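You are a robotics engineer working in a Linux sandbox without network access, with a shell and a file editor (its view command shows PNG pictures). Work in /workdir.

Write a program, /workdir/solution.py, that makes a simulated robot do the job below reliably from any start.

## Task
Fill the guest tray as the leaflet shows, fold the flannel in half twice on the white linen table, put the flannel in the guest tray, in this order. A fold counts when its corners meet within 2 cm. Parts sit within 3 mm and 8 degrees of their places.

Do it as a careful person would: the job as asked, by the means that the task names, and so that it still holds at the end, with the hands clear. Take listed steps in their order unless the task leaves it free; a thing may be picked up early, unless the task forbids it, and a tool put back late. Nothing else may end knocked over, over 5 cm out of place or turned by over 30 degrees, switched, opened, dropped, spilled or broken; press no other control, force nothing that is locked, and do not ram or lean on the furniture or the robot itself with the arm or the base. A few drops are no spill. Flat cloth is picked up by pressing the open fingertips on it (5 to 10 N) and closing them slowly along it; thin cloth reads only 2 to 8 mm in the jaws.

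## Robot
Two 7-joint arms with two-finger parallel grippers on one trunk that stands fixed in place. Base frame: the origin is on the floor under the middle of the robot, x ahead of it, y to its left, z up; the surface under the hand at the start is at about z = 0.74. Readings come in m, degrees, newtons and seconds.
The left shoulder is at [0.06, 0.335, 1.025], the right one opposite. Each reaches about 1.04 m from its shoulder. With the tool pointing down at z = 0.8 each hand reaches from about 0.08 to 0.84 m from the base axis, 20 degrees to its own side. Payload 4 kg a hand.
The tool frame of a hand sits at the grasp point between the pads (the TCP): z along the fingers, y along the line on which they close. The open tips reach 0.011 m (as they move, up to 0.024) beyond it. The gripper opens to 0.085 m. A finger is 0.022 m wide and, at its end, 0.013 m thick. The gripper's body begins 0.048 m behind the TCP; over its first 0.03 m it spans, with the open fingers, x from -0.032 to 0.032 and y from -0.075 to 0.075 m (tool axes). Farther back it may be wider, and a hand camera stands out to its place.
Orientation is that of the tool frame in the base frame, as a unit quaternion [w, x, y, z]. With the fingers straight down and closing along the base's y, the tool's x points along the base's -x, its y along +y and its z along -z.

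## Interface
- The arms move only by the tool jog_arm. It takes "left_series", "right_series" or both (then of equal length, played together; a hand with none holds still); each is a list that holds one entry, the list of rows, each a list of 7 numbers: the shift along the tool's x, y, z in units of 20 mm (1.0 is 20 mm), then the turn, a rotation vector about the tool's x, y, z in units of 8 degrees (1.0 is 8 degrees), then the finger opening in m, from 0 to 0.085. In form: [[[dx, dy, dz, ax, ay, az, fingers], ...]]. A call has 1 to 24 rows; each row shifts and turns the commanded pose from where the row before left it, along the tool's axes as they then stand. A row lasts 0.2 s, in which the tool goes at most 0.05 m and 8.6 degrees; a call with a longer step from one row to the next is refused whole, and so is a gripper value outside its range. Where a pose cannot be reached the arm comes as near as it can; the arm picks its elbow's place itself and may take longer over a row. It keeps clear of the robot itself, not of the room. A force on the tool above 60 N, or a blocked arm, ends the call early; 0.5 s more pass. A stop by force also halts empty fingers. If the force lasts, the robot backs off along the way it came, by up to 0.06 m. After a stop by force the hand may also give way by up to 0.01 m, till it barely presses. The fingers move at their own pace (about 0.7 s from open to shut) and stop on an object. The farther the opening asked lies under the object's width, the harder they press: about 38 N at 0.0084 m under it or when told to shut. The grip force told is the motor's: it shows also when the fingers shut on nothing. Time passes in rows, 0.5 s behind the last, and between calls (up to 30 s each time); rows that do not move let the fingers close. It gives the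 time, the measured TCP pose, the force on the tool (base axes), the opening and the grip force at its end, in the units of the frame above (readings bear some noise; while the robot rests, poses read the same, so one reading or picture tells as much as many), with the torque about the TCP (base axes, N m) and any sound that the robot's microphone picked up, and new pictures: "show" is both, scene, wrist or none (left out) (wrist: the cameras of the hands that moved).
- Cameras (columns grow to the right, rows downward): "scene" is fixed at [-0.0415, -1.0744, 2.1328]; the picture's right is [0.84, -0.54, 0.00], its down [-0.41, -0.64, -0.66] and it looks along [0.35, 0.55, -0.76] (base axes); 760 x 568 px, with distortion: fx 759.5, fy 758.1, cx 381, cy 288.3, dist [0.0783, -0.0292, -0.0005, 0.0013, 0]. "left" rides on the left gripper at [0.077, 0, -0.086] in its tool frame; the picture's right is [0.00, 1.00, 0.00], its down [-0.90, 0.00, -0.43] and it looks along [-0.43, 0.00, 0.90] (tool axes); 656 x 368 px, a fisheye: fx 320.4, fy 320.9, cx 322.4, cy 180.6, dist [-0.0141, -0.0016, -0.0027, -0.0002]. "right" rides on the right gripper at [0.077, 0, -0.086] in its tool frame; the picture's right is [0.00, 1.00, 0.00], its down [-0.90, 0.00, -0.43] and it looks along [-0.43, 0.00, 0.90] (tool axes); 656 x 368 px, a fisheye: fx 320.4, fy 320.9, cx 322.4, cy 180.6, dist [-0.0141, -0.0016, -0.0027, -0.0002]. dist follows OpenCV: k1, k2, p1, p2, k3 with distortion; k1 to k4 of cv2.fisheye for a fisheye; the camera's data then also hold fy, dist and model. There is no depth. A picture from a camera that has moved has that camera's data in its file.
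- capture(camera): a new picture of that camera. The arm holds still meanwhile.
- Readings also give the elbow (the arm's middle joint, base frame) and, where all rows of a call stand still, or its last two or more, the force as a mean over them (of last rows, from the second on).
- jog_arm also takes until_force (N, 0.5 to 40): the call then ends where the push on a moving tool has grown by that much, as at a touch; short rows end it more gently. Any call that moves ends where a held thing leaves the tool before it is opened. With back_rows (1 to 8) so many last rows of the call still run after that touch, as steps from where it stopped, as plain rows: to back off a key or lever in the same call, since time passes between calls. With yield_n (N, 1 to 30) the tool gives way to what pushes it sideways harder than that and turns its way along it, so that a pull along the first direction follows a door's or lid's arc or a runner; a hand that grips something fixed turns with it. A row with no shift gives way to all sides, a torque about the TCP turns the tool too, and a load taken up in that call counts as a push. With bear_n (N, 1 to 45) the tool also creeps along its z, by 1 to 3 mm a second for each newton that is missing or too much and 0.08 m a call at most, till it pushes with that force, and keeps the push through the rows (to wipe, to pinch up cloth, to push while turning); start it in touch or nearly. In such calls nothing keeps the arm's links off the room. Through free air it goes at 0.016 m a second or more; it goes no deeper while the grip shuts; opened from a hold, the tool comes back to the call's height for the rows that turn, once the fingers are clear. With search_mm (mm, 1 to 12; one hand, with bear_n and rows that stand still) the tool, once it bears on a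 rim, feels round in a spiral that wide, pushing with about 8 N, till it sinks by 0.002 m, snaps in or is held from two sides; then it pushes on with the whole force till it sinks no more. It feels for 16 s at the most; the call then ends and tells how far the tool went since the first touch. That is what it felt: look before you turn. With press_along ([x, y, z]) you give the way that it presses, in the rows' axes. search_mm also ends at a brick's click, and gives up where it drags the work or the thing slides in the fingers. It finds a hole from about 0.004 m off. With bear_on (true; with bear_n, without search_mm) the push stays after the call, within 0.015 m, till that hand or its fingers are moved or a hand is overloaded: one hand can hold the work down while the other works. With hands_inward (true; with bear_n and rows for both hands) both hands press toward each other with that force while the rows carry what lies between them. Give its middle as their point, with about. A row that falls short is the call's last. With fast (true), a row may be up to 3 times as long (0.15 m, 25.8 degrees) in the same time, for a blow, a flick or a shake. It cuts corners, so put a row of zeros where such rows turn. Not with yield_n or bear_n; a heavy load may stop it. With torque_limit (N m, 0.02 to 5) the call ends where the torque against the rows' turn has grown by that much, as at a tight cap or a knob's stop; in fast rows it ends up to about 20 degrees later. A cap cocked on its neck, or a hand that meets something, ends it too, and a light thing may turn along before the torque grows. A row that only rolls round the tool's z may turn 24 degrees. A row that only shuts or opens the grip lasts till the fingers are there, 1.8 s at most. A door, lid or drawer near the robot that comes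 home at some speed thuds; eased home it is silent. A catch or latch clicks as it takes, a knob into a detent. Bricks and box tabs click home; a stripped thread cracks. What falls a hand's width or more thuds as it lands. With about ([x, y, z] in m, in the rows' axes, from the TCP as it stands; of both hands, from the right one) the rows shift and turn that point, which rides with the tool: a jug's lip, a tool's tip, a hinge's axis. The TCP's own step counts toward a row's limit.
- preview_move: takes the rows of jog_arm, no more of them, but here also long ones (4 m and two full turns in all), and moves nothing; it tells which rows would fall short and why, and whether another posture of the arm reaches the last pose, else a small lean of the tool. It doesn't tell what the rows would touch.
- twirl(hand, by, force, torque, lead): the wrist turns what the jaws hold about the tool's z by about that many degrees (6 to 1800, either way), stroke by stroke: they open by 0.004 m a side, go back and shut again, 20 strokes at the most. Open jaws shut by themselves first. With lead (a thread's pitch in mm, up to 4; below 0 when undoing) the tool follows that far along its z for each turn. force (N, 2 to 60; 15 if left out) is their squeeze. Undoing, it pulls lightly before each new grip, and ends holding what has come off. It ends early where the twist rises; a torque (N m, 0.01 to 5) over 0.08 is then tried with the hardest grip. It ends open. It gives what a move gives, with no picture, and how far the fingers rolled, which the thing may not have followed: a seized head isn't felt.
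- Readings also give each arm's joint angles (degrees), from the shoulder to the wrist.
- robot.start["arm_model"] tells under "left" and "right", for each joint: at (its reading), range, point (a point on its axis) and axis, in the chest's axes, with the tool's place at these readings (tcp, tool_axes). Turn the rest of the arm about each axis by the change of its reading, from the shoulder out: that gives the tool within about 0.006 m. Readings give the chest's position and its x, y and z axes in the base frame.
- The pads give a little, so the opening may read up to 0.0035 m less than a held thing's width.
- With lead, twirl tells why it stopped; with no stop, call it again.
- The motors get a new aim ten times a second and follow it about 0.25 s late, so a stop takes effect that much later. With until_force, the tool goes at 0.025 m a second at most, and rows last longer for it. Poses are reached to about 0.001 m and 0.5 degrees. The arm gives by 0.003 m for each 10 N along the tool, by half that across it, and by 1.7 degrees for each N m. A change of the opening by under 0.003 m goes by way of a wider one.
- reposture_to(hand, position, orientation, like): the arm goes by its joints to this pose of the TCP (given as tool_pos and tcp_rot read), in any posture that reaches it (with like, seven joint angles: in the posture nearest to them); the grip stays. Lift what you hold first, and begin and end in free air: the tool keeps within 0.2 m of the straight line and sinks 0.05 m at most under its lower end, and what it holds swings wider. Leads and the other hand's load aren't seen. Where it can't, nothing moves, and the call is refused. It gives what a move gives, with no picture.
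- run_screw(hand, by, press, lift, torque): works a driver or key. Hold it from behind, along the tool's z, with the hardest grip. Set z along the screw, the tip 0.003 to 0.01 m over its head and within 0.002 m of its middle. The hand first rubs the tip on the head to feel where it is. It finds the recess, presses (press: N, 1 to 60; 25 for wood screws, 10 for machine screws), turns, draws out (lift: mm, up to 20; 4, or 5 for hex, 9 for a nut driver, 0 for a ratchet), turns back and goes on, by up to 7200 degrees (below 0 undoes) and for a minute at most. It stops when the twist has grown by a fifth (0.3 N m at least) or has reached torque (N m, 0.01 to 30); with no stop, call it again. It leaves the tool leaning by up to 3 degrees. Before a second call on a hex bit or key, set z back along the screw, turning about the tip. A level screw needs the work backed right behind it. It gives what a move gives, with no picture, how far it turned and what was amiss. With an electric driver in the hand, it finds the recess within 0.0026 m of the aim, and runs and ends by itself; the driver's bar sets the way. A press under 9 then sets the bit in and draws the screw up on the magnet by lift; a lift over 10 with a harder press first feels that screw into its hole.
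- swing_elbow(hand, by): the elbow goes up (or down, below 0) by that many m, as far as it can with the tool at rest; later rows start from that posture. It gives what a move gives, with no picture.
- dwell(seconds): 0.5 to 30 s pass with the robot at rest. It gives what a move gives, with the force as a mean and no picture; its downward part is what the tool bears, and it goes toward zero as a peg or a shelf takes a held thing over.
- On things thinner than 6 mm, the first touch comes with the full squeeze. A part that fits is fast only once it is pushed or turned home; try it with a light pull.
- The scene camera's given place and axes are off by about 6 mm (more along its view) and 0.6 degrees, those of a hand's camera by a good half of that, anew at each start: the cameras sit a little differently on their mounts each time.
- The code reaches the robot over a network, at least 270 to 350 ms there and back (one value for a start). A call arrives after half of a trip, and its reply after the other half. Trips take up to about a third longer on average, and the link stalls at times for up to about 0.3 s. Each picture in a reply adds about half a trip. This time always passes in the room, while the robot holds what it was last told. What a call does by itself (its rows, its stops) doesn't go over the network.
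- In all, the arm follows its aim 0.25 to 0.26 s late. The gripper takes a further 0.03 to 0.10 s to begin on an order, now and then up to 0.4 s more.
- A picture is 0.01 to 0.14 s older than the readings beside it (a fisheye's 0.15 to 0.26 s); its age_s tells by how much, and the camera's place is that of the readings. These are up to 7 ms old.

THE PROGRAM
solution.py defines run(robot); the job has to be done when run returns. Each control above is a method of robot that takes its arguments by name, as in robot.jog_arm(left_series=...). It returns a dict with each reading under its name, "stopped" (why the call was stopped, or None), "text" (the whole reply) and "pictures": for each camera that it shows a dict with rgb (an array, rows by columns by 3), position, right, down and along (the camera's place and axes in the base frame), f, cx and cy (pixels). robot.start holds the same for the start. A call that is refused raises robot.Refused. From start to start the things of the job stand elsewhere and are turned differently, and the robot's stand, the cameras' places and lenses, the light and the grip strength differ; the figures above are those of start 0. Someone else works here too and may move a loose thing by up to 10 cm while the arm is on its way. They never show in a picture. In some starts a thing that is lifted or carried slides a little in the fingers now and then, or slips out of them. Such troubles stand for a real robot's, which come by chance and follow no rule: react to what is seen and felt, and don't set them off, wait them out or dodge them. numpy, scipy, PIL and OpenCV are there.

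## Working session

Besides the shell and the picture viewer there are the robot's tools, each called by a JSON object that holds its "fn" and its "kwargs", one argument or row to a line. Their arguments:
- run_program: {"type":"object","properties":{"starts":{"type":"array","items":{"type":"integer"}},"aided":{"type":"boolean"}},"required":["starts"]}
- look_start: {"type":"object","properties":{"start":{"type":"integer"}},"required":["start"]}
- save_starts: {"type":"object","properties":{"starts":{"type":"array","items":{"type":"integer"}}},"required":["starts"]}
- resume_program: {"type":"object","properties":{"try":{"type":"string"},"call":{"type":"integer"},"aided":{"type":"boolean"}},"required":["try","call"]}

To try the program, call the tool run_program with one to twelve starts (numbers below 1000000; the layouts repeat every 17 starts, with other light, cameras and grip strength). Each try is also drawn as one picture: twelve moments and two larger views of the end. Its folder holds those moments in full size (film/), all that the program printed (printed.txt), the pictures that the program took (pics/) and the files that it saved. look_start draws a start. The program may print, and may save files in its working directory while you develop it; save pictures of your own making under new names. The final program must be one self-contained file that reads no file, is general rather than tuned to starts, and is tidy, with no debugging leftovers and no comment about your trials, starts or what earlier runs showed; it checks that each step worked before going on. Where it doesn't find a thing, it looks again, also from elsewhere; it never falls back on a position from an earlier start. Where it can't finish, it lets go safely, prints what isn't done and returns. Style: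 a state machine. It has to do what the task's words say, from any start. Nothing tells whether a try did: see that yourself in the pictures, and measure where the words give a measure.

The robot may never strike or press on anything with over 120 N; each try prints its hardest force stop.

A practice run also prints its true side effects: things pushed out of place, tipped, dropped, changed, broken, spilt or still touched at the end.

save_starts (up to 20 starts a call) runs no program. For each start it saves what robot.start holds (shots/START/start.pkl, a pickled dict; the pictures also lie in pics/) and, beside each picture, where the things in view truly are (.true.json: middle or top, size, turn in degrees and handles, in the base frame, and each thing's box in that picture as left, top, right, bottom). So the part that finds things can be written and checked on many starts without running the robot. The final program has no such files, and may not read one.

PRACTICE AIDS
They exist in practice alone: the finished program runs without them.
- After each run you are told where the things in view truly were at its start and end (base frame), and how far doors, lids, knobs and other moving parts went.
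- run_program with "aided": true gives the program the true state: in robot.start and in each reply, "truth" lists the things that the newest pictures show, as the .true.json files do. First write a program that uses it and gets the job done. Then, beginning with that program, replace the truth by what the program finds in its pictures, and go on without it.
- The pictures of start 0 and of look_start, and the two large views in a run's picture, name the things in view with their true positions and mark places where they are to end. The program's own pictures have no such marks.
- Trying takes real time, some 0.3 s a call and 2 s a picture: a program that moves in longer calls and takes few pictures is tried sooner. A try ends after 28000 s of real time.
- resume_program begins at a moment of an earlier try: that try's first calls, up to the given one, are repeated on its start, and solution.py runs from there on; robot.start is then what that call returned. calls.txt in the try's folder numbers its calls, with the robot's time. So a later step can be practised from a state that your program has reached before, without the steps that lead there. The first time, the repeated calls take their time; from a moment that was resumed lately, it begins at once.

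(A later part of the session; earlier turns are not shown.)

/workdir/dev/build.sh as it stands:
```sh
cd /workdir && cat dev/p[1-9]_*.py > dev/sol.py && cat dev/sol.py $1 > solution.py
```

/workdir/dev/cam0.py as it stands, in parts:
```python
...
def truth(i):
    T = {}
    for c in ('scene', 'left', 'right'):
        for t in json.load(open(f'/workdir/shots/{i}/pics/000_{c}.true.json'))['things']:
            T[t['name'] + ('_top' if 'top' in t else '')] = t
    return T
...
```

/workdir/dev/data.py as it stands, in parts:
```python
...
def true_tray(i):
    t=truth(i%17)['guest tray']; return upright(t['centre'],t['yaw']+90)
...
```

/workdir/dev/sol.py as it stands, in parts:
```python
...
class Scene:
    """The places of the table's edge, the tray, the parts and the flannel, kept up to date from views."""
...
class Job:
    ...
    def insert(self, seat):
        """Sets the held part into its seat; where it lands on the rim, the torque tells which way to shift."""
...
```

```bash
cd /workdir && cat dev/p5_cloth.py dev/p6_scene.py dev/p7_motion.py dev/data.py
```

```text
# ---------------------------------------------------------------------------
# Seeing the flannel
# ---------------------------------------------------------------------------

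FLANNEL, LAYER = 0.267, 0.0033
HEM_INSET, BITE = 0.018, 0.02     # the fingers take a hem this far from its corners, and this much of it


def flannel_outline(views, region, others, height):
    """The flannel's outline on the plane at `height`, anticlockwise; None if it isn't seen.

    `others` are clouds that are not part of it and may hide it.
    """
    sheet = Sheet(*region, 0.0015)
    least, hits = np.full(sheet.xy.shape[:2], np.inf), False
    for view in views:
        pixels = view.project(sheet.points(height))
        seen = view.sees(pixels, view.clear & ~view.silhouette(others, 2))
        tones = view.sample(view.tones, pixels)
        least = np.where(seen, np.minimum(least, tones[..., 2] / (tones[..., 0] + 0.1)), least)
        hits = hits | seen & view.sees(pixels, view.coloured("yellow"))
    least[np.isinf(least)] = 0
    if np.sum(hits) * sheet.cell ** 2 < 0.004:
        return None
    mask = (least > 0.55 * np.median(least[hits])).astype(np.uint8)
    _, labels = cv2.connectedComponents(cv2.morphologyEx(mask, cv2.MORPH_OPEN, np.ones((3, 3), np.uint8)))
    patch = labels == np.argmax(np.bincount(labels[hits], labels[hits] > 0))
    cells = max(cv2.findContours(patch.astype(np.uint8), cv2.RETR_EXTERNAL, cv2.CHAIN_APPROX_NONE)[0], key=len)[:, 0]
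    line = sheet.xy[cells[:, 1], cells[:, 0]]
    return line if cv2.contourArea(line.astype(np.float32), oriented=True) > 0 else line[::-1]


def leftward(vector):
    """The unit vector a quarter turn to the left of a vector in the plane."""
    return unit(vector[..., ::-1] * [-1, 1])


def nearest_hem(outline):
    """The corners (right and left) at the ends of the stretch that looks most like a hem facing the robot."""
    back, ahead = (unit(np.roll(outline, shift, axis=0) - outline) for shift in (18, -18))
    angles = np.degrees(np.arccos(np.sum(back * ahead, axis=1)))
    hull = cv2.convexHull(outline.astype(np.float32), returnPoints=False)[:, 0]
    corners = [i for i in hull if angles[i] <= min(angles[j] for j in hull
                                                   if np.linalg.norm(outline[i] - outline[j]) < 0.03)]

    def price(right, left):
        chord = outline[right] - outline[left]
        stretch = np.roll(outline, -left, axis=0)[:(right - left) % len(outline) + 1]
        bulge = np.abs((stretch - outline[left]) @ leftward(chord)).max()
        return ((max(angles[right], 90) + max(angles[left], 90)) / 40 + bulge / 0.02
                + abs(np.linalg.norm(chord) - FLANNEL) / 0.04 + (azimuth(leftward(chord)) / 50) ** 2)

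    right, left = min(permutations(corners, 2), key=lambda pair: price(*pair))
    return {"right": outline[right], "left": outline[left]}


def hem_spot(outline, corner, along, inward):
    """The point of a hem next to its corner at which a fingertip just inside of it is well on the flannel."""
    local = (outline - corner) @ np.array([along, inward]).T
    for inset in np.arange(HEM_INSET, 0.05, 0.002):
        offsets = local[np.abs(local[:, 0] - inset) < 0.004, 1]
        spot = corner + inset * along + np.median(offsets[offsets < offsets.min() + 0.008]) * inward
        pad = spot - PAD_HALF * along + (BITE + 0.006) * inward
        if cv2.pointPolygonTest(outline.astype(np.float32), tuple(pad), True) > 0.004:
            break
    return spot


class Quad:
    """The four straight sides that fit an outline: near, right, far and left, as the robot sees them."""

    def __init__(self, outline):
        corners = cv2.boxPoints(cv2.minAreaRect(outline.astype(np.float32))).astype(float)
        corners = corners[np.argsort([azimuth(corner - corners.mean(0)) for corner in corners])]
        corners = np.roll(corners, -np.argmin((corners + np.roll(corners, -1, axis=0))[:, 0]), axis=0)
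        for _ in range(3):
            normals = leftward(np.roll(corners, -1, axis=0) - corners)
            side_of = np.argmin(np.abs(np.einsum("nsk,sk->ns", outline[:, None] - corners, normals)), axis=1)
            lines = [cv2.fitLine(np.vstack([outline[side_of == s], corners[s], corners[(s + 1) % 4]]).astype(np.float32)
                                 * 1000, cv2.DIST_HUBER, 0, 0.01, 0.01)[:, 0] for s in range(4)]
            lines = [np.cross([x / 1000, y / 1000, 1], [dx, dy, 0]) for dx, dy, x, y in lines]
            meetings = np.cross(np.roll(lines, 1, axis=0), lines)
            corners = meetings[:, :2] / meetings[:, 2:]
        self.corners = corners          # near left, near right, far right, far left
        self.centre = corners.mean(0)
        self.sides = np.linalg.norm(np.roll(corners, -1, axis=0) - corners, axis=1)
        self.yaw = azimuth(corners[2] + corners[3] - corners[0] - corners[1])
        self.tips = outline[np.argmax(outline @ unit(corners - self.centre).T, axis=0)]
        self.bluntness = np.linalg.norm(self.tips - corners, axis=1).max()
        self.raggedness = max(abs(cv2.pointPolygonTest(corners.astype(np.float32), tuple(point), True))
                              for point in outline)


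# ---------------------------------------------------------------------------
# What is known of the table
# ---------------------------------------------------------------------------

class Setback(Exception):
    """A step did not turn out as it should."""


class Scene:
    """The places of the table's edge, the tray, the parts and the flannel, kept up to date from views."""

    def __init__(self):
        self.edge = None
        self.tray = None
        self.flannel = None
        self.steps = leaflet_steps()
        self.parts = {part.name: part for step in self.steps for part in step}
        self.seated = set()

    def seats(self, part):
        """The poses in which a part is in its place; the lid and the soap go by what holds them."""
        seat = self.tray * Pose(part.seat, rot("z", 90))
        holder = self.holder(part)
        if holder:
            seat = seat.shifted((holder.pose.p - self.tray(holder.seat)) * [1, 1, 0] * (0.5 if part.drop else 1))
        return [seat, seat * Pose(R=rot("z", 180))] if part.oblong else [seat]

    def holder(self, part):
        return next((other for other in self.parts.values() if other.name in self.seated
                     and other.seat[:2] == part.seat[:2] and other.seat[2] < part.seat[2]), None)

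    def over_tray(self, point):
        return bool(np.all(np.abs(self.tray.inverse()(point)[:2]) < TRAY_HALF))

    def clouds(self, views=None, behind=None):
        """The parts' bodies; with `behind`, only those that may hide that part in the views."""
        def in_front(part):
            middle, other = (p.pose((0, 0, p.height / 2)) for p in (part, behind))
            return any(np.linalg.norm(middle - view.pose.p) < np.linalg.norm(other - view.pose.p) for view in views)

        return [part.pose(cloud) for part in self.parts.values() if part.pose and part is not behind
                and (behind is None or in_front(part)) for cloud in part.bodies]

    def clutter(self, moving=None):
        clutter = Clutter(self.edge)
        for offset, prism in TRAY_PRISMS:
            clutter.add(self.tray * Pose(offset), [prism], 0.002 if prism.wall else 0.008)
        for part in self.parts.values():
            if part.pose and part is not moving:
                clutter.add(part.pose, part.prisms, 0.008 if moving and part is self.holder(moving) else 0.0)
        return clutter

    def move_tray(self, pose):
        """Notes a new pose of the tray; what is in it has gone along."""
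        for part in self.parts.values():
            if self.tray and part.pose and self.over_tray(part.pose.p):
                part.pose = pose * self.tray.inverse() * part.pose
        self.tray = pose

    def find_tray(self, views):
        guesses = spot_tray(views)
        if self.seated and guesses:
            guesses = [min(guesses, key=self.tray.angle_to)]
        matches = [fit(views, TRAY_EDGES, guess, TURNING, (14, 8, 4)) for guess in guesses]
        if not matches:
            raise Setback("the tray is not in sight")
        self.move_tray(max(matches, key=lambda match: match.share).pose)

    def check_tray(self, views, others=()):
        """Fits the tray anew; the others are what may hide it besides the parts."""
        match = fit(views, TRAY_EDGES, self.tray, TURNING, (8, 4, 2.5, 2), self.clouds() + list(others))
        if match.share < 0.55 and match.count > 30:
            raise Setback("the tray is not where it was")
        if match.count > 120:
            self.move_tray(match.pose)

    def check_part(self, views, part):
        """Fits a part anew near its known place and tells whether it is there."""
        match = confirm(views, part, part.pose, self.clouds(views, part))
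        part.pose = match.pose if match else part.pose
        return match is not None

    def find_part(self, views, part):
        """Looks for a part all over the table; its pose is None if it isn't seen."""
        part.pose = None
        region = ((self.edge, WORKSPACE[0][1]), (self.edge + 0.66, self.tray.p[1] + 0.1))
        others = self.clouds() + [self.tray(TRAY_BODY)]
        matches = [confirm(views, part, pose) for pose in spot_part(views, part, region, others)]
        best = max(filter(None, matches), key=lambda match: match.share, default=None)
        part.pose = best and best.pose

    def find_flannel(self, views, height=LAYER):
        """Notes the flannel's outline on the table and tells whether it is seen."""
        region = ((self.edge + 0.01, WORKSPACE[0][1]), (self.edge + 0.5, WORKSPACE[1][1]))
        outline = flannel_outline(views, region, self.clouds() + [self.tray(TRAY_BODY)], height)
        self.flannel = self.flannel if outline is None else outline
        return outline is not None


# ---------------------------------------------------------------------------
# Moving
# ---------------------------------------------------------------------------

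PARK = {hand: Pose((0.42, 0.5 * side, 1.02), pointing(0)) for hand, side in SIDE.items()}


class Arms:
    """The robot's controls, in terms of poses."""

    def __init__(self, robot):
        self.robot, self.reply = robot, robot.start
        self.cameras = {hand: Camera() for hand in SIDE}
        self.opening = {hand: min(WIDE, self.gap(hand)) for hand in SIDE}

    def tool(self, hand):
        w, x, y, z = self.reply[f"{hand}_tcp_rot"]
        return Pose(self.reply[f"{hand}_tool_pos"], Rotation.from_quat([x, y, z, w]).as_matrix())

    def gap(self, hand):
        return self.reply[f"{hand}_finger_gap"]

    def joints(self, hand):
        return self.reply[f"{hand}_joint angles"]

    def view(self, hand):
        return View(self.reply["pictures"][hand], self.cameras[hand], self.tool(hand), self.gap(hand))

    def wrench(self, hand):
        return np.array([self.reply[f"{hand}_contact_force"], self.reply[f"{hand}_wrist_torque"]])

    def call(self, control, **arguments):
        self.reply = getattr(self.robot, control)(**arguments)

    def follow(self, ways, step=0.04, still=0, look=False, **options):
        """Moves the hands together through their waypoints and tells whether they got to the end.

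        A waypoint is a pose, or a pose and the opening to have on the way to it.
        """
        poses = {hand: self.tool(hand) for hand in ways}
        rows = {hand: [] for hand in ways}
        for points in zip(*ways.values()):
            legs = {}
            for hand, point in zip(ways, points):
                goal, opening = point if isinstance(point, tuple) else (point, self.opening[hand])
                legs[hand] = (goal.p - poses[hand].p, Rotation.from_matrix(poses[hand].R.T @ goal.R).as_rotvec())
                self.opening[hand] = opening
            count = max(1, *(int(np.ceil(max(np.linalg.norm(shift) / step, np.linalg.norm(turn) / np.radians(8))))
                             for shift, turn in legs.values()))
            for (hand, (shift, turn)), _ in product(legs.items(), range(count)):
                local = np.r_[poses[hand].R.T @ shift, turn] / count
                poses[hand] = poses[hand] * nudge(local)
                rows[hand].append(([*(local[:3] / 0.02), *(np.degrees(local[3:]) / 8), self.opening[hand]], poses[hand]))
        for hand in ways:
            rows[hand] += [([0] * 6 + [self.opening[hand]], poses[hand])] * max(still, 3 * look)
        total = len(rows[hand])
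        calls = np.array_split(np.arange(total), -(-total // 24))
        for call in calls:
            series = {f"{hand}_series": [[[float(v) for v in rows[hand][i][0]] for i in call]] for hand in ways}
            if look and call is calls[-1]:
                series["show"] = "wrist"
            aims = {hand: rows[hand][call[-1]][1] for hand in ways}
            self.call("jog_arm", **series, **options)
            astray = any(np.linalg.norm(self.tool(hand).p - aim.p) > 0.012 or self.tool(hand).angle_to(aim) > 4
                         for hand, aim in aims.items())
            if self.reply["stopped"] or (astray and "bear_n" not in options):
                return False
        return True

    def move(self, ways, **options):
        if not self.follow(ways, **options):
            raise Setback(self.reply["stopped"] or "an arm fell short")

    def touch(self, hand, goal, force=3.0, step=0.01):
        """Moves slowly towards `goal` and tells whether something was met on the way."""
        return not self.follow({hand: [goal]}, step=step, until_force=force)

    def grip(self, hand, opening, still=2, look=False):
        self.follow({hand: [(self.tool(hand), opening)]}, still=still, look=look)

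    def bear(self, hand, force, way):
        """Lowers the hand, by `way` or so, till it bears down with `force`."""
        tool = self.tool(hand)
        self.move({hand: [tool]}, still=3 + int(way / 0.003), bear_n=force, press_along=(-tool.R[2]).tolist())

    def way_to(self, hand, goal, floor=0.0):
        """Waypoints to `goal` that keep the TCP at the height `floor` or above on the way."""
        start = self.tool(hand)
        high = [pose.raised(max(0.0, floor - pose.p[2])) for pose in (start, goal)]
        q = self.joints(hand)
        way = sweep(hand, *high, wrist_roll=q[6] + q[4] * np.cos(np.radians(q[5])))
        return high[:1] * bool(floor > start.p[2]) + way + [goal] * bool(floor > goal.p[2])

    def travel(self, goals, floor=CRUISE + 0.035, opening=None, look=False):
        """Takes the hands to their goals through free air, mending an arm's posture if need be."""
        ways = {hand: self.way_to(hand, goal, floor) for hand, goal in goals.items()}
        length = max(map(len, ways.values()))
        ways = {hand: [(pose, self.opening[hand] if opening is None else opening)
                       for pose in way + way[-1:] * (length - len(way))] for hand, way in ways.items()}
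        arrived = self.follow(ways, look=look)
        if self.reply["stopped"]:
            raise Setback(self.reply["stopped"])
        if any([self.mend_posture(hand, goal, floor, arrived) for hand, goal in goals.items()]) or not arrived:
            self.move({hand: [goal] for hand, goal in goals.items()}, look=look)

    def mend_posture(self, hand, goal, floor, arrived):
        """Raises a drooping elbow and unwinds a twisted wrist; tells whether the arm was moved."""
        q = self.joints(hand)
        if arrived and abs(q[2]) < 65 and abs(q[4]) < 125 and abs(q[6]) < 165:
            return False
        self.call("swing_elbow", hand=hand, by=0.4)
        q = self.joints(hand)
        high = goal.raised(max(0.0, floor + 0.05 - goal.p[2]))
        if abs(q[4]) < 125 and abs(q[6]) < 165 and (arrived or self.follow({hand: self.way_to(hand, goal, floor)})):
            return True
        self.follow({hand: [self.tool(hand).raised(max(0.0, floor + 0.05 - self.tool(hand).p[2]))]})
        x, y, z, w = Rotation.from_matrix(high.R).as_quat()
        try:
            self.call("reposture_to", hand=hand, position=high.p.tolist(), orientation=[w, x, y, z],
                      like=posture(hand, high)[0].tolist())
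        except self.robot.Refused as refusal:
            raise Setback(f"the {hand} arm cannot get there ({refusal})")
        return True
import sys,glob,pickle,time; sys.path.insert(0,'/workdir/dev')
from cam0 import truth, save, grid
from sol import *
NAMES={'green bottle':'small lotion bottle','blue bottle':'small conditioner bottle','orange bottle':'small shampoo bottle','jar':'cotton pad jar','lid':'jar lid','tumbler':'rinsing tumbler','dish':'guest soap dish','soap':'guest soap'}
def views(i, run='02[12]', cams=None):
    log=pickle.load(open(glob.glob(f'/workdir/runs/{run}_start{i}/views.pkl')[0],'rb'))
    cams=cams or {h:Camera() for h in SIDE}
    return {(e['tag'],e['hand'][0]):View(e['pic'],cams[e['hand']],Pose(e['p'],e['R']),e['gap']) for e in log},cams
def true_tray(i):
    t=truth(i%17)['guest tray']; return upright(t['centre'],t['yaw']+90)
def true_part(i,name):
    t=truth(i%17)[NAMES[name]]; return upright(t['centre'],t['yaw'])
def bright(im): return np.clip(im*min(3,215/np.percentile(im,95)),0,255).astype(np.uint8)
def calibrated(i):
    p,R,cs=pickle.load(open('/workdir/tmp/calib.pkl','rb'))[i]; cams={h:Camera() for h in SIDE}
    for h in cams: cams[h].mount,cams[h].white=cs[h]
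    return views(i,cams=cams)[0],cams,Pose(p,R)
def overlay(v,edges,pose,half=40,zoom=3,centre=None,reach=3,others=()):
    c=v.project(pose(edges[0].points.mean(0)) if centre is None else centre)
    im=cv2.resize(cv2.getRectSubPix(bright(v.rgb),(2*half,2*half),tuple(map(float,c))),None,fx=zoom,fy=zoom,interpolation=cv2.INTER_CUBIC)
    f=edge_points(v,edges,pose,v.silhouette(others,3),reach)
    if f:
        to=lambda q:tuple(np.round((q-c+half)*zoom-.5).astype(int).tolist())
        for q,a,ok in zip(v.project(pose(f[0])),f[2],f[3]):
            cv2.circle(im,to(q),1,(255,0,0),-1)
            if ok: cv2.circle(im,to(a),0,(0,255,0),-1)
    return im
class Rec:
    def __init__(s,run,start):
        s.dir=sorted(glob.glob(f'/workdir/runs/{run}*_start{start}'))[-1]; d=pickle.load(open(s.dir+'/rec.pkl','rb')); s.d=d; s.v=d['views']; s.edge=d['edge']
        s.cams={h:Camera() for h in SIDE}
        for h in SIDE: s.cams[h].mount,s.cams[h].white=d['cams'][h]
    def view(s,n):
        r=s.v[n]; pic=dict(r['pic']); pic['rgb']=cv2.imdecode(pic['rgb'],1)
        return View(pic,s.cams[r['hand']],Pose(r['p'],r['R']),r['gap'])
    def scene(s,n):
        r=s.v[n]; S=Scene(); S.edge=s.edge; S.tray=r['tray'] and Pose(*r['tray'])
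        for k,p in r['poses'].items(): S.parts[k].pose=p and Pose(*p)
        return S
def draw(v,sets,reach=3,text=''):
    im=bright(v.rgb).copy()
    for edges,pose,others in sets:
        f=edge_points(v,edges,pose,v.silhouette(others,3),reach)
        if f:
            for q,a,ok in zip(v.project(pose(f[0])),f[2],f[3]):
                cv2.circle(im,tuple(np.round(q).astype(int).tolist()),1,(0,255,0) if ok and np.linalg.norm(a-q)<1.3 else (255,0,0),-1)
    cv2.putText(im,text,(3,14),0,.5,(255,0,255),1); return im
def recal(R):
    for h in SIDE:
        vs=[R.view(n) for n in range(11) if R.v[n]['hand']==h]
        m=fit(vs,TRAY_EDGES,Pose(*R.v[12]['tray']),TURNING+[0,0,.002,0,0,0],(6,4,3,2,2),calibrate=True)
    return R
```

```bash
cd /workdir && ls runs | sed 's/_start.*//' | sort -u | tr '\n' ' '; echo; grep -l "left the tool" runs/*/texts.txt | tr '\n' ' '; echo; for f in $(grep -l "left the tool" runs/02[3-9]*/texts.txt runs/03*/texts.txt); do d=$(dirname $f); echo "== $d"; grep -B3 -A1 "held thing" $d/log.txt | grep -v "fit \|view" | cut -c1-170; done | head -120
```

```text
002 003 004 005 006 007 008 009 010 011 012 013 014 015 016 017 018 019 020 021 022 023 024 025 026 027 028 029 030 031 032 033 034 035 036 037 038 039 040 
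runs/023_start4/texts.txt runs/025_start3/texts.txt runs/027_start10/texts.txt runs/037_start13/texts.txt runs/037_start14/texts.txt runs/037_start4/texts.txt runs/039_start10/texts.txt 
== runs/023_start4
 208.2 PLACE call 58
 209.3   call 59 stopped in row 1 (right hand): the held thing left the tool; the commanded pose is now the measured one ('r', '[552.7 -361.2 903.9]', [0.1, 0.8, -0.4], 3
 209.3 SETBACK stopped in row 1 (right hand): the held thing left the tool; the commanded pose is now the measured one
 209.3 SEARCH call 59
== runs/025_start3
 338.1 PLACE call 118
 346.3   call 120 the held thing left the tool r [513.9 41.4 803.5] F[0.0, 0.1, -0.8] T[0.0, -0.01, 0.03] gap 26.5
 346.3 SETBACK something is in the way of the soap
== runs/027_start10
 121.7   call 31 the force on the tool change r [436.9 128.2 768.0] F[-0.3, 0.2, 2.1] T[-0.04, -0.02, 0.02] gap 39.8
 125.5   call 32  r [456.8 128.9 768.7] F[-2.1, 0.0, 7.9] T[-0.01, -0.02, -0.02] gap 1.2
 125.5   pinch right gap 1.2 tip [456.5 137.2 746.2]
 131.4   call 34 the held thing left the tool l [662.4 377.1 802.0] F[-0.2, -0.9, 0.2] T[-0.02, 0.0, 0.02] gap 4.0 r [668.5 133.0 799.8] F[-0.2, 0.3, 0.5] T[-0.05, 0.04, 
 131.4 SETBACK stopped in row 1 (right hand): the held thing left the tool; the commanded pose is now the measured one
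== runs/037_start13
 403.8   call 136 the force on the tool change l [451.7 438.1 768.1] F[-0.1, -0.2, 1.1] T[0.01, 0.01, -0.01] gap 40.7
 407.6   call 137  l [471.6 444.3 768.5] F[-1.5, 0.0, 7.6] T[0.01, 0.0, 0.02] gap 1.8
 407.6   pinch left gap 1.8 tip [476.5 437.3 746.1]
 409.3   call 138 the held thing left the tool l [474.5 442.7 788.6] F[0.6, -0.2, -0.3] T[0.02, 0.03, -0.03] gap 0.6 r [522.8 260.9 790.2] F[0.0, 0.4, 0.5] T[-0.07, 0.01,
 409.3 SETBACK stopped in row 4 (left hand): the held thing left the tool; the commanded pose is now the measured one
== runs/037_start14
 324.8 PLACE call 109
 325.8   call 110 the held thing left the tool l [483.5 -12.7 897.6] F[0.6, 1.0, 0.1] T[-0.11, 0.12, -0.01] gap 0.0
 325.8 SETBACK stopped in row 1 (left hand): the held thing left the tool; the commanded pose is now the measured one
 325.8 SEARCH call 110
== runs/037_start4
 110.4 PICK call 28
 128.5   call 34 the held thing left the tool r [611.0 -567.4 911.2] F[-0.3, 0.5, 0.8] T[0.0, 0.01, 0.0] gap 19.4
 128.5 SETBACK stopped in row 3 (right hand): the held thing left the tool; the commanded pose is now the measured one
 128.5 SEARCH call 34
--
 225.6 PLACE call 68
 226.6   call 69 the held thing left the tool r [548.3 -363.4 906.6] F[-0.5, 1.6, 0.1] T[-0.16, 0.0, -0.09] gap 39.1
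 226.6 SETBACK stopped in row 1 (right hand): the held thing left the tool; the commanded pose is now the measured one
 226.6 SEARCH call 69
== runs/039_start10
  95.0   call 18 the force on the tool change l [523.5 405.7 767.9] F[0.2, 0.0, 0.4] T[0.03, -0.03, 0.01] gap 40.2
  98.9   call 19  l [542.7 410.6 768.9] F[-2.1, 0.0, 6.7] T[0.01, 0.0, 0.01] gap 2.7
  98.9   pinch left gap 2.7 tip [547.7 403.5 746.5]
 100.7   call 20 the held thing left the tool l [545.7 411.9 799.3] F[-0.1, -0.8, 1.0] T[0.05, 0.07, -0.02] gap 0.3 r [602.4 213.9 802.7] F[0.1, 0.8, 1.7] T[-0.1, 0.05, -
 100.7 SETBACK stopped in row 4 (left hand): the held thing left the tool; the commanded pose is now the measured one
```

```bash
cd /workdir && ls -d runs/02[3-7]* runs/037* | tr '\n' ' '; echo; grep -n "PICK\|PLACE\|SETBACK\|plan\|held thing\|SEARCH" runs/037_start4/log.txt | cut -c1-150 | sed -n 1,40p; echo; grep -h "plan" runs/037_start*/log.txt | awk '{n=$3; if ($4=="bottle") n="bottle"; for(i=1;i<=NF;i++) if($i=="tilt") t=$(i+1); c[n" "t]++} END{for(k in c) print k, c[k]}' | sort | tr '\n' ';'
```

```text
runs/023_start0 runs/023_start14 runs/023_start2 runs/023_start4 runs/024_start0 runs/024_start1 runs/024_start14 runs/024_start15 runs/024_start3 runs/024_start5 runs/024_start7 runs/024_start8 runs/025_start0 runs/025_start1 runs/025_start3 runs/025_start5 runs/025_start7 runs/025_start8 runs/026_start10 runs/026_start14 runs/026_start8 runs/027_start10 runs/027_start14 runs/027_start4 runs/027_start5 runs/027_start8 runs/037_start1 runs/037_start11 runs/037_start13 runs/037_start14 runs/037_start15 runs/037_start16 runs/037_start2 runs/037_start3 runs/037_start4 runs/037_start6 runs/037_start7 runs/037_start9 
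20:  62.6   plan orange bottle right price 1.2 tilt 35 w 0.028 (0, 0) facing 10>12 from [480.7 -493.6 740.0] to [847.0 -16.2 745.7]
21:  62.6 PICK call 15
24:  90.8 PLACE call 21
32: 110.4   plan green bottle right price 0.8 tilt 35 w 0.028 (0, 0) facing -10>22 from [619.4 -567.8 740.0] to [860.6 -83.5 745.7]
33: 110.4 PICK call 28
36: 128.5   call 34 the held thing left the tool r [611.0 -567.4 911.2] F[-0.3, 0.5, 0.8] T[0.0, 0.01, 0.0] gap 19.4
37: 128.5 SETBACK stopped in row 3 (right hand): the held thing left the tool; the commanded pose is now the measured one
38: 128.5 SEARCH call 34
56: 136.3   plan green bottle right price 0.8 tilt 35 w 0.028 (0, 0) facing -10>22 from [619.3 -567.9 740.0] to [860.6 -83.5 745.7]
57: 136.3 PICK call 36
60: 154.9 PLACE call 42
68: 174.2   plan blue bottle right price 0.5 tilt 25 w 0.028 (0, 0) facing 0>12 from [686.2 -476.9 740.0] to [812.6 -58.3 745.7]
69: 174.2 PICK call 49
73: 190.7 PLACE call 55
81: 209.6   plan jar right price 1.8 tilt 25 w 0.048 (0, 0) facing 40>22 from [553.2 -358.7 740.0] to [856.7 -148.4 745.7]
82: 209.6 PICK call 62
85: 225.6 PLACE call 68
86: 226.6   call 69 the held thing left the tool r [548.3 -363.4 906.6] F[-0.5, 1.6, 0.1] T[-0.16, 0.0, -0.09] gap 39.1
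87: 226.6 SETBACK stopped in row 1 (right hand): the held thing left the tool; the commanded pose is now the measured one
88: 226.6 SEARCH call 69
103: 252.2 SETBACK not found: jar
104: 252.2 SEARCH call 75
119: 279.5 SETBACK not found: jar
120: 279.5 SEARCH call 81
136: 312.2 SETBACK not found: jar
137: 312.2 SEARCH call 89
153: 343.9 SETBACK not found: jar

bottle 0 6;bottle 15 10;bottle 25 17;bottle 35 3;bottle 45 2;dish 0 1;dish 15 10;jar 15 6;jar 25 3;jar 45 1;lid 0 4;lid 15 4;lid 35 1;soap 0 4;soap 15 2;soap 25 6;soap 35 1;soap 55 1;tumbler 0 7;tumbler 15 1;tumbler 25 1;
```

```bash
cd /workdir && for s in 1 9 11; do echo "== $s"; grep -v "fit \|view " runs/037_start$s/log.txt | cut -c1-200 | tail -12; done; grep -n -i -A3 "short" runs/037_start1/texts.txt | cut -c1-400 | head -20;  grep -n -i "short" runs/037_start9/texts.txt | cut -c1-400 | head
```

```text
== 1
   0.0 SURVEY call 0
  30.3   swing_elbow
  30.3   call 7  l [633.2 168.0 912.2] F[0.8, 0.9, -5.4] T[0.02, 0.05, -0.02] gap 85.1
  31.9 SETBACK an arm fell short
== 9
 457.6   call 158 the force on the tool change r [584.3 -240.7 766.9] F[0.0, 0.3, 2.6] T[-0.03, 0.03, -0.05] gap 60.1
 462.6   call 159  r [584.7 -240.7 770.9] F[-0.6, -0.3, 8.6] T[0.03, -0.01, 0.03] gap 11.0
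 462.6   pinch right gap 11.0 tip [584.8 -240.6 746.9]
 478.6 ASSESS call 163
 493.5   swing_elbow
 495.1 STOW call 167
 504.4   swing_elbow
 509.4   call 173 the force on the tool change r [535.0 -244.3 763.9] F[-0.8, -0.3, 2.7] T[0.0, 0.09, 0.01] gap 70.6
 514.6   call 174  r [504.9 -245.9 773.3] F[1.6, -0.1, 10.0] T[-0.03, 0.02, 0.02] gap 12.0
 514.6   pinch right gap 12.0 tip [501.3 -246.0 749.6]
 521.2   call 176  r [514.3 9.6 969.9] F[0.1, 0.1, -1.3] T[-0.02, 0.01, 0.06] gap 10.8
 521.2 SETBACK an arm fell short
== 11
 176.1 PICK call 48
 180.7 SETBACK the orange bottle is not where it was
 180.7 SEARCH call 49
 187.1 CHOOSE call 51
 187.1   plan orange bottle right price 0.9 tilt 25 w 0.028 (0, 0) facing 30>76 from [839.1 -107.8 740.0] to [446.7 -186.6 745.7]
 187.1 PICK call 51
 191.7 SETBACK the orange bottle is not where it was
 191.7 SEARCH call 52
 197.9 CHOOSE call 54
 197.9   plan orange bottle right price 0.9 tilt 25 w 0.028 (0, 0) facing 30>76 from [838.4 -108.5 740.0] to [446.7 -186.6 745.7]
 197.9 PICK call 54
 202.7 SETBACK the orange bottle is not where it was
3876:right hand out of reach, approached as far as the arm can: row 12 (row 12: joint 1 at its end (1 is at the shoulder); short by 0.021 m and 5.0 degrees)
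```

```bash
cd /workdir && sh dev/build.sh && cat tmp/t14.py | head -30; cat > tmp/t15.py <<'E'
import sys; sys.path.insert(0,'/workdir/dev')
from data import *
for i in range(17):
    t=truth(i); S=Scene(); S.tray=true_tray(i)
    tb=[v for k,v in t.items() if 'linen' in k]
    print(i, np.round(S.tray.p[:2],3), round(S.tray.yaw), list(t.keys())[:3] if i==0 else '', [ (k,np.round(v['centre'],3)) for k,v in t.items() if 'leaf' in k])
E
python3 tmp/t15.py
```

```text
import sys; sys.path.insert(0,'dev')
from data import *
for i in range(17):
    T=true_tray(i); e=truth(i)["white linen table_top"]["top"][0]-.35-.009
    T=pickle.load(open('/workdir/tmp/calib.pkl','rb'))[i]; T=Pose(T[0],T[1])
    j=Job.__new__(Job); S=j.scene=Scene(); S.edge=e; S.tray=T
    for p in S.parts.values(): p.pose=T*Pose(p.seat,rot('z',90))
    y=j.work_site(); out=[]
    t0=time.time()
    for yaw in (-12,12):
        sq=loop(.0665,.0665,.002,0,.0015)@rot('z',yaw).T+[e+.145,y,0]; j.quad=Quad(sq[:,:2])
        price,hand,pick,way=j.plan_stow(); w=way[0][0]
        out.append('%s %.1f pick f%.0f lean %.0f way f%.0f lean %.0f'%(hand,price,facing_of(pick),180-pick.lean,facing_of(w),180-w.lean))
    hand='left' if y>0 else 'right'
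    way,p=trailing_way(hand,np.array([e,y]),0,90*SIDE[hand],0,ONTO_TABLE,S.clutter())
    print(i,'site %.2f'%y,'fold2 %.1f lean %.0f'%(p,180-way[0][0].lean),'pinch %.1f'%strain(hand,tips_at((e+.25,y),0,pointing(0))),*out,'%.1fs'%(time.time()-t0),sep=' | ')
0 [ 0.603 -0.04 ] 19 ['guest tray', 'guest soap dish', 'guest soap'] [('guest tray leaflet', array([0.929, 0.05 , 0.873]))]
1 [0.607 0.129] 9  []
2 [ 0.564 -0.002] 175  [('guest tray leaflet', array([0.892, 0.073, 0.873]))]
3 [0.59  0.012] -21  []
4 [ 0.714 -0.116] 12  []
5 [ 0.614 -0.087] 165  []
6 [0.642 0.013] 154  []
7 [0.564 0.1  ] 1  []
8 [ 0.605 -0.124] 18  []
9 [0.563 0.08 ] -19  [('guest tray leaflet', array([0.902, 0.098, 0.873]))]
10 [ 0.61 -0.04] 1  []
11 [ 0.601 -0.127] 176  []
12 [ 0.568 -0.06 ] -13  [('guest tray leaflet', array([ 0.908, -0.036,  0.873]))]
13 [0.595 0.039] 6  [('guest tray leaflet', array([0.919, 0.167, 0.873]))]
14 [ 0.588 -0.033] 0  []
15 [0.699 0.113] -3  []
16 [0.535 0.115] -10  []
```

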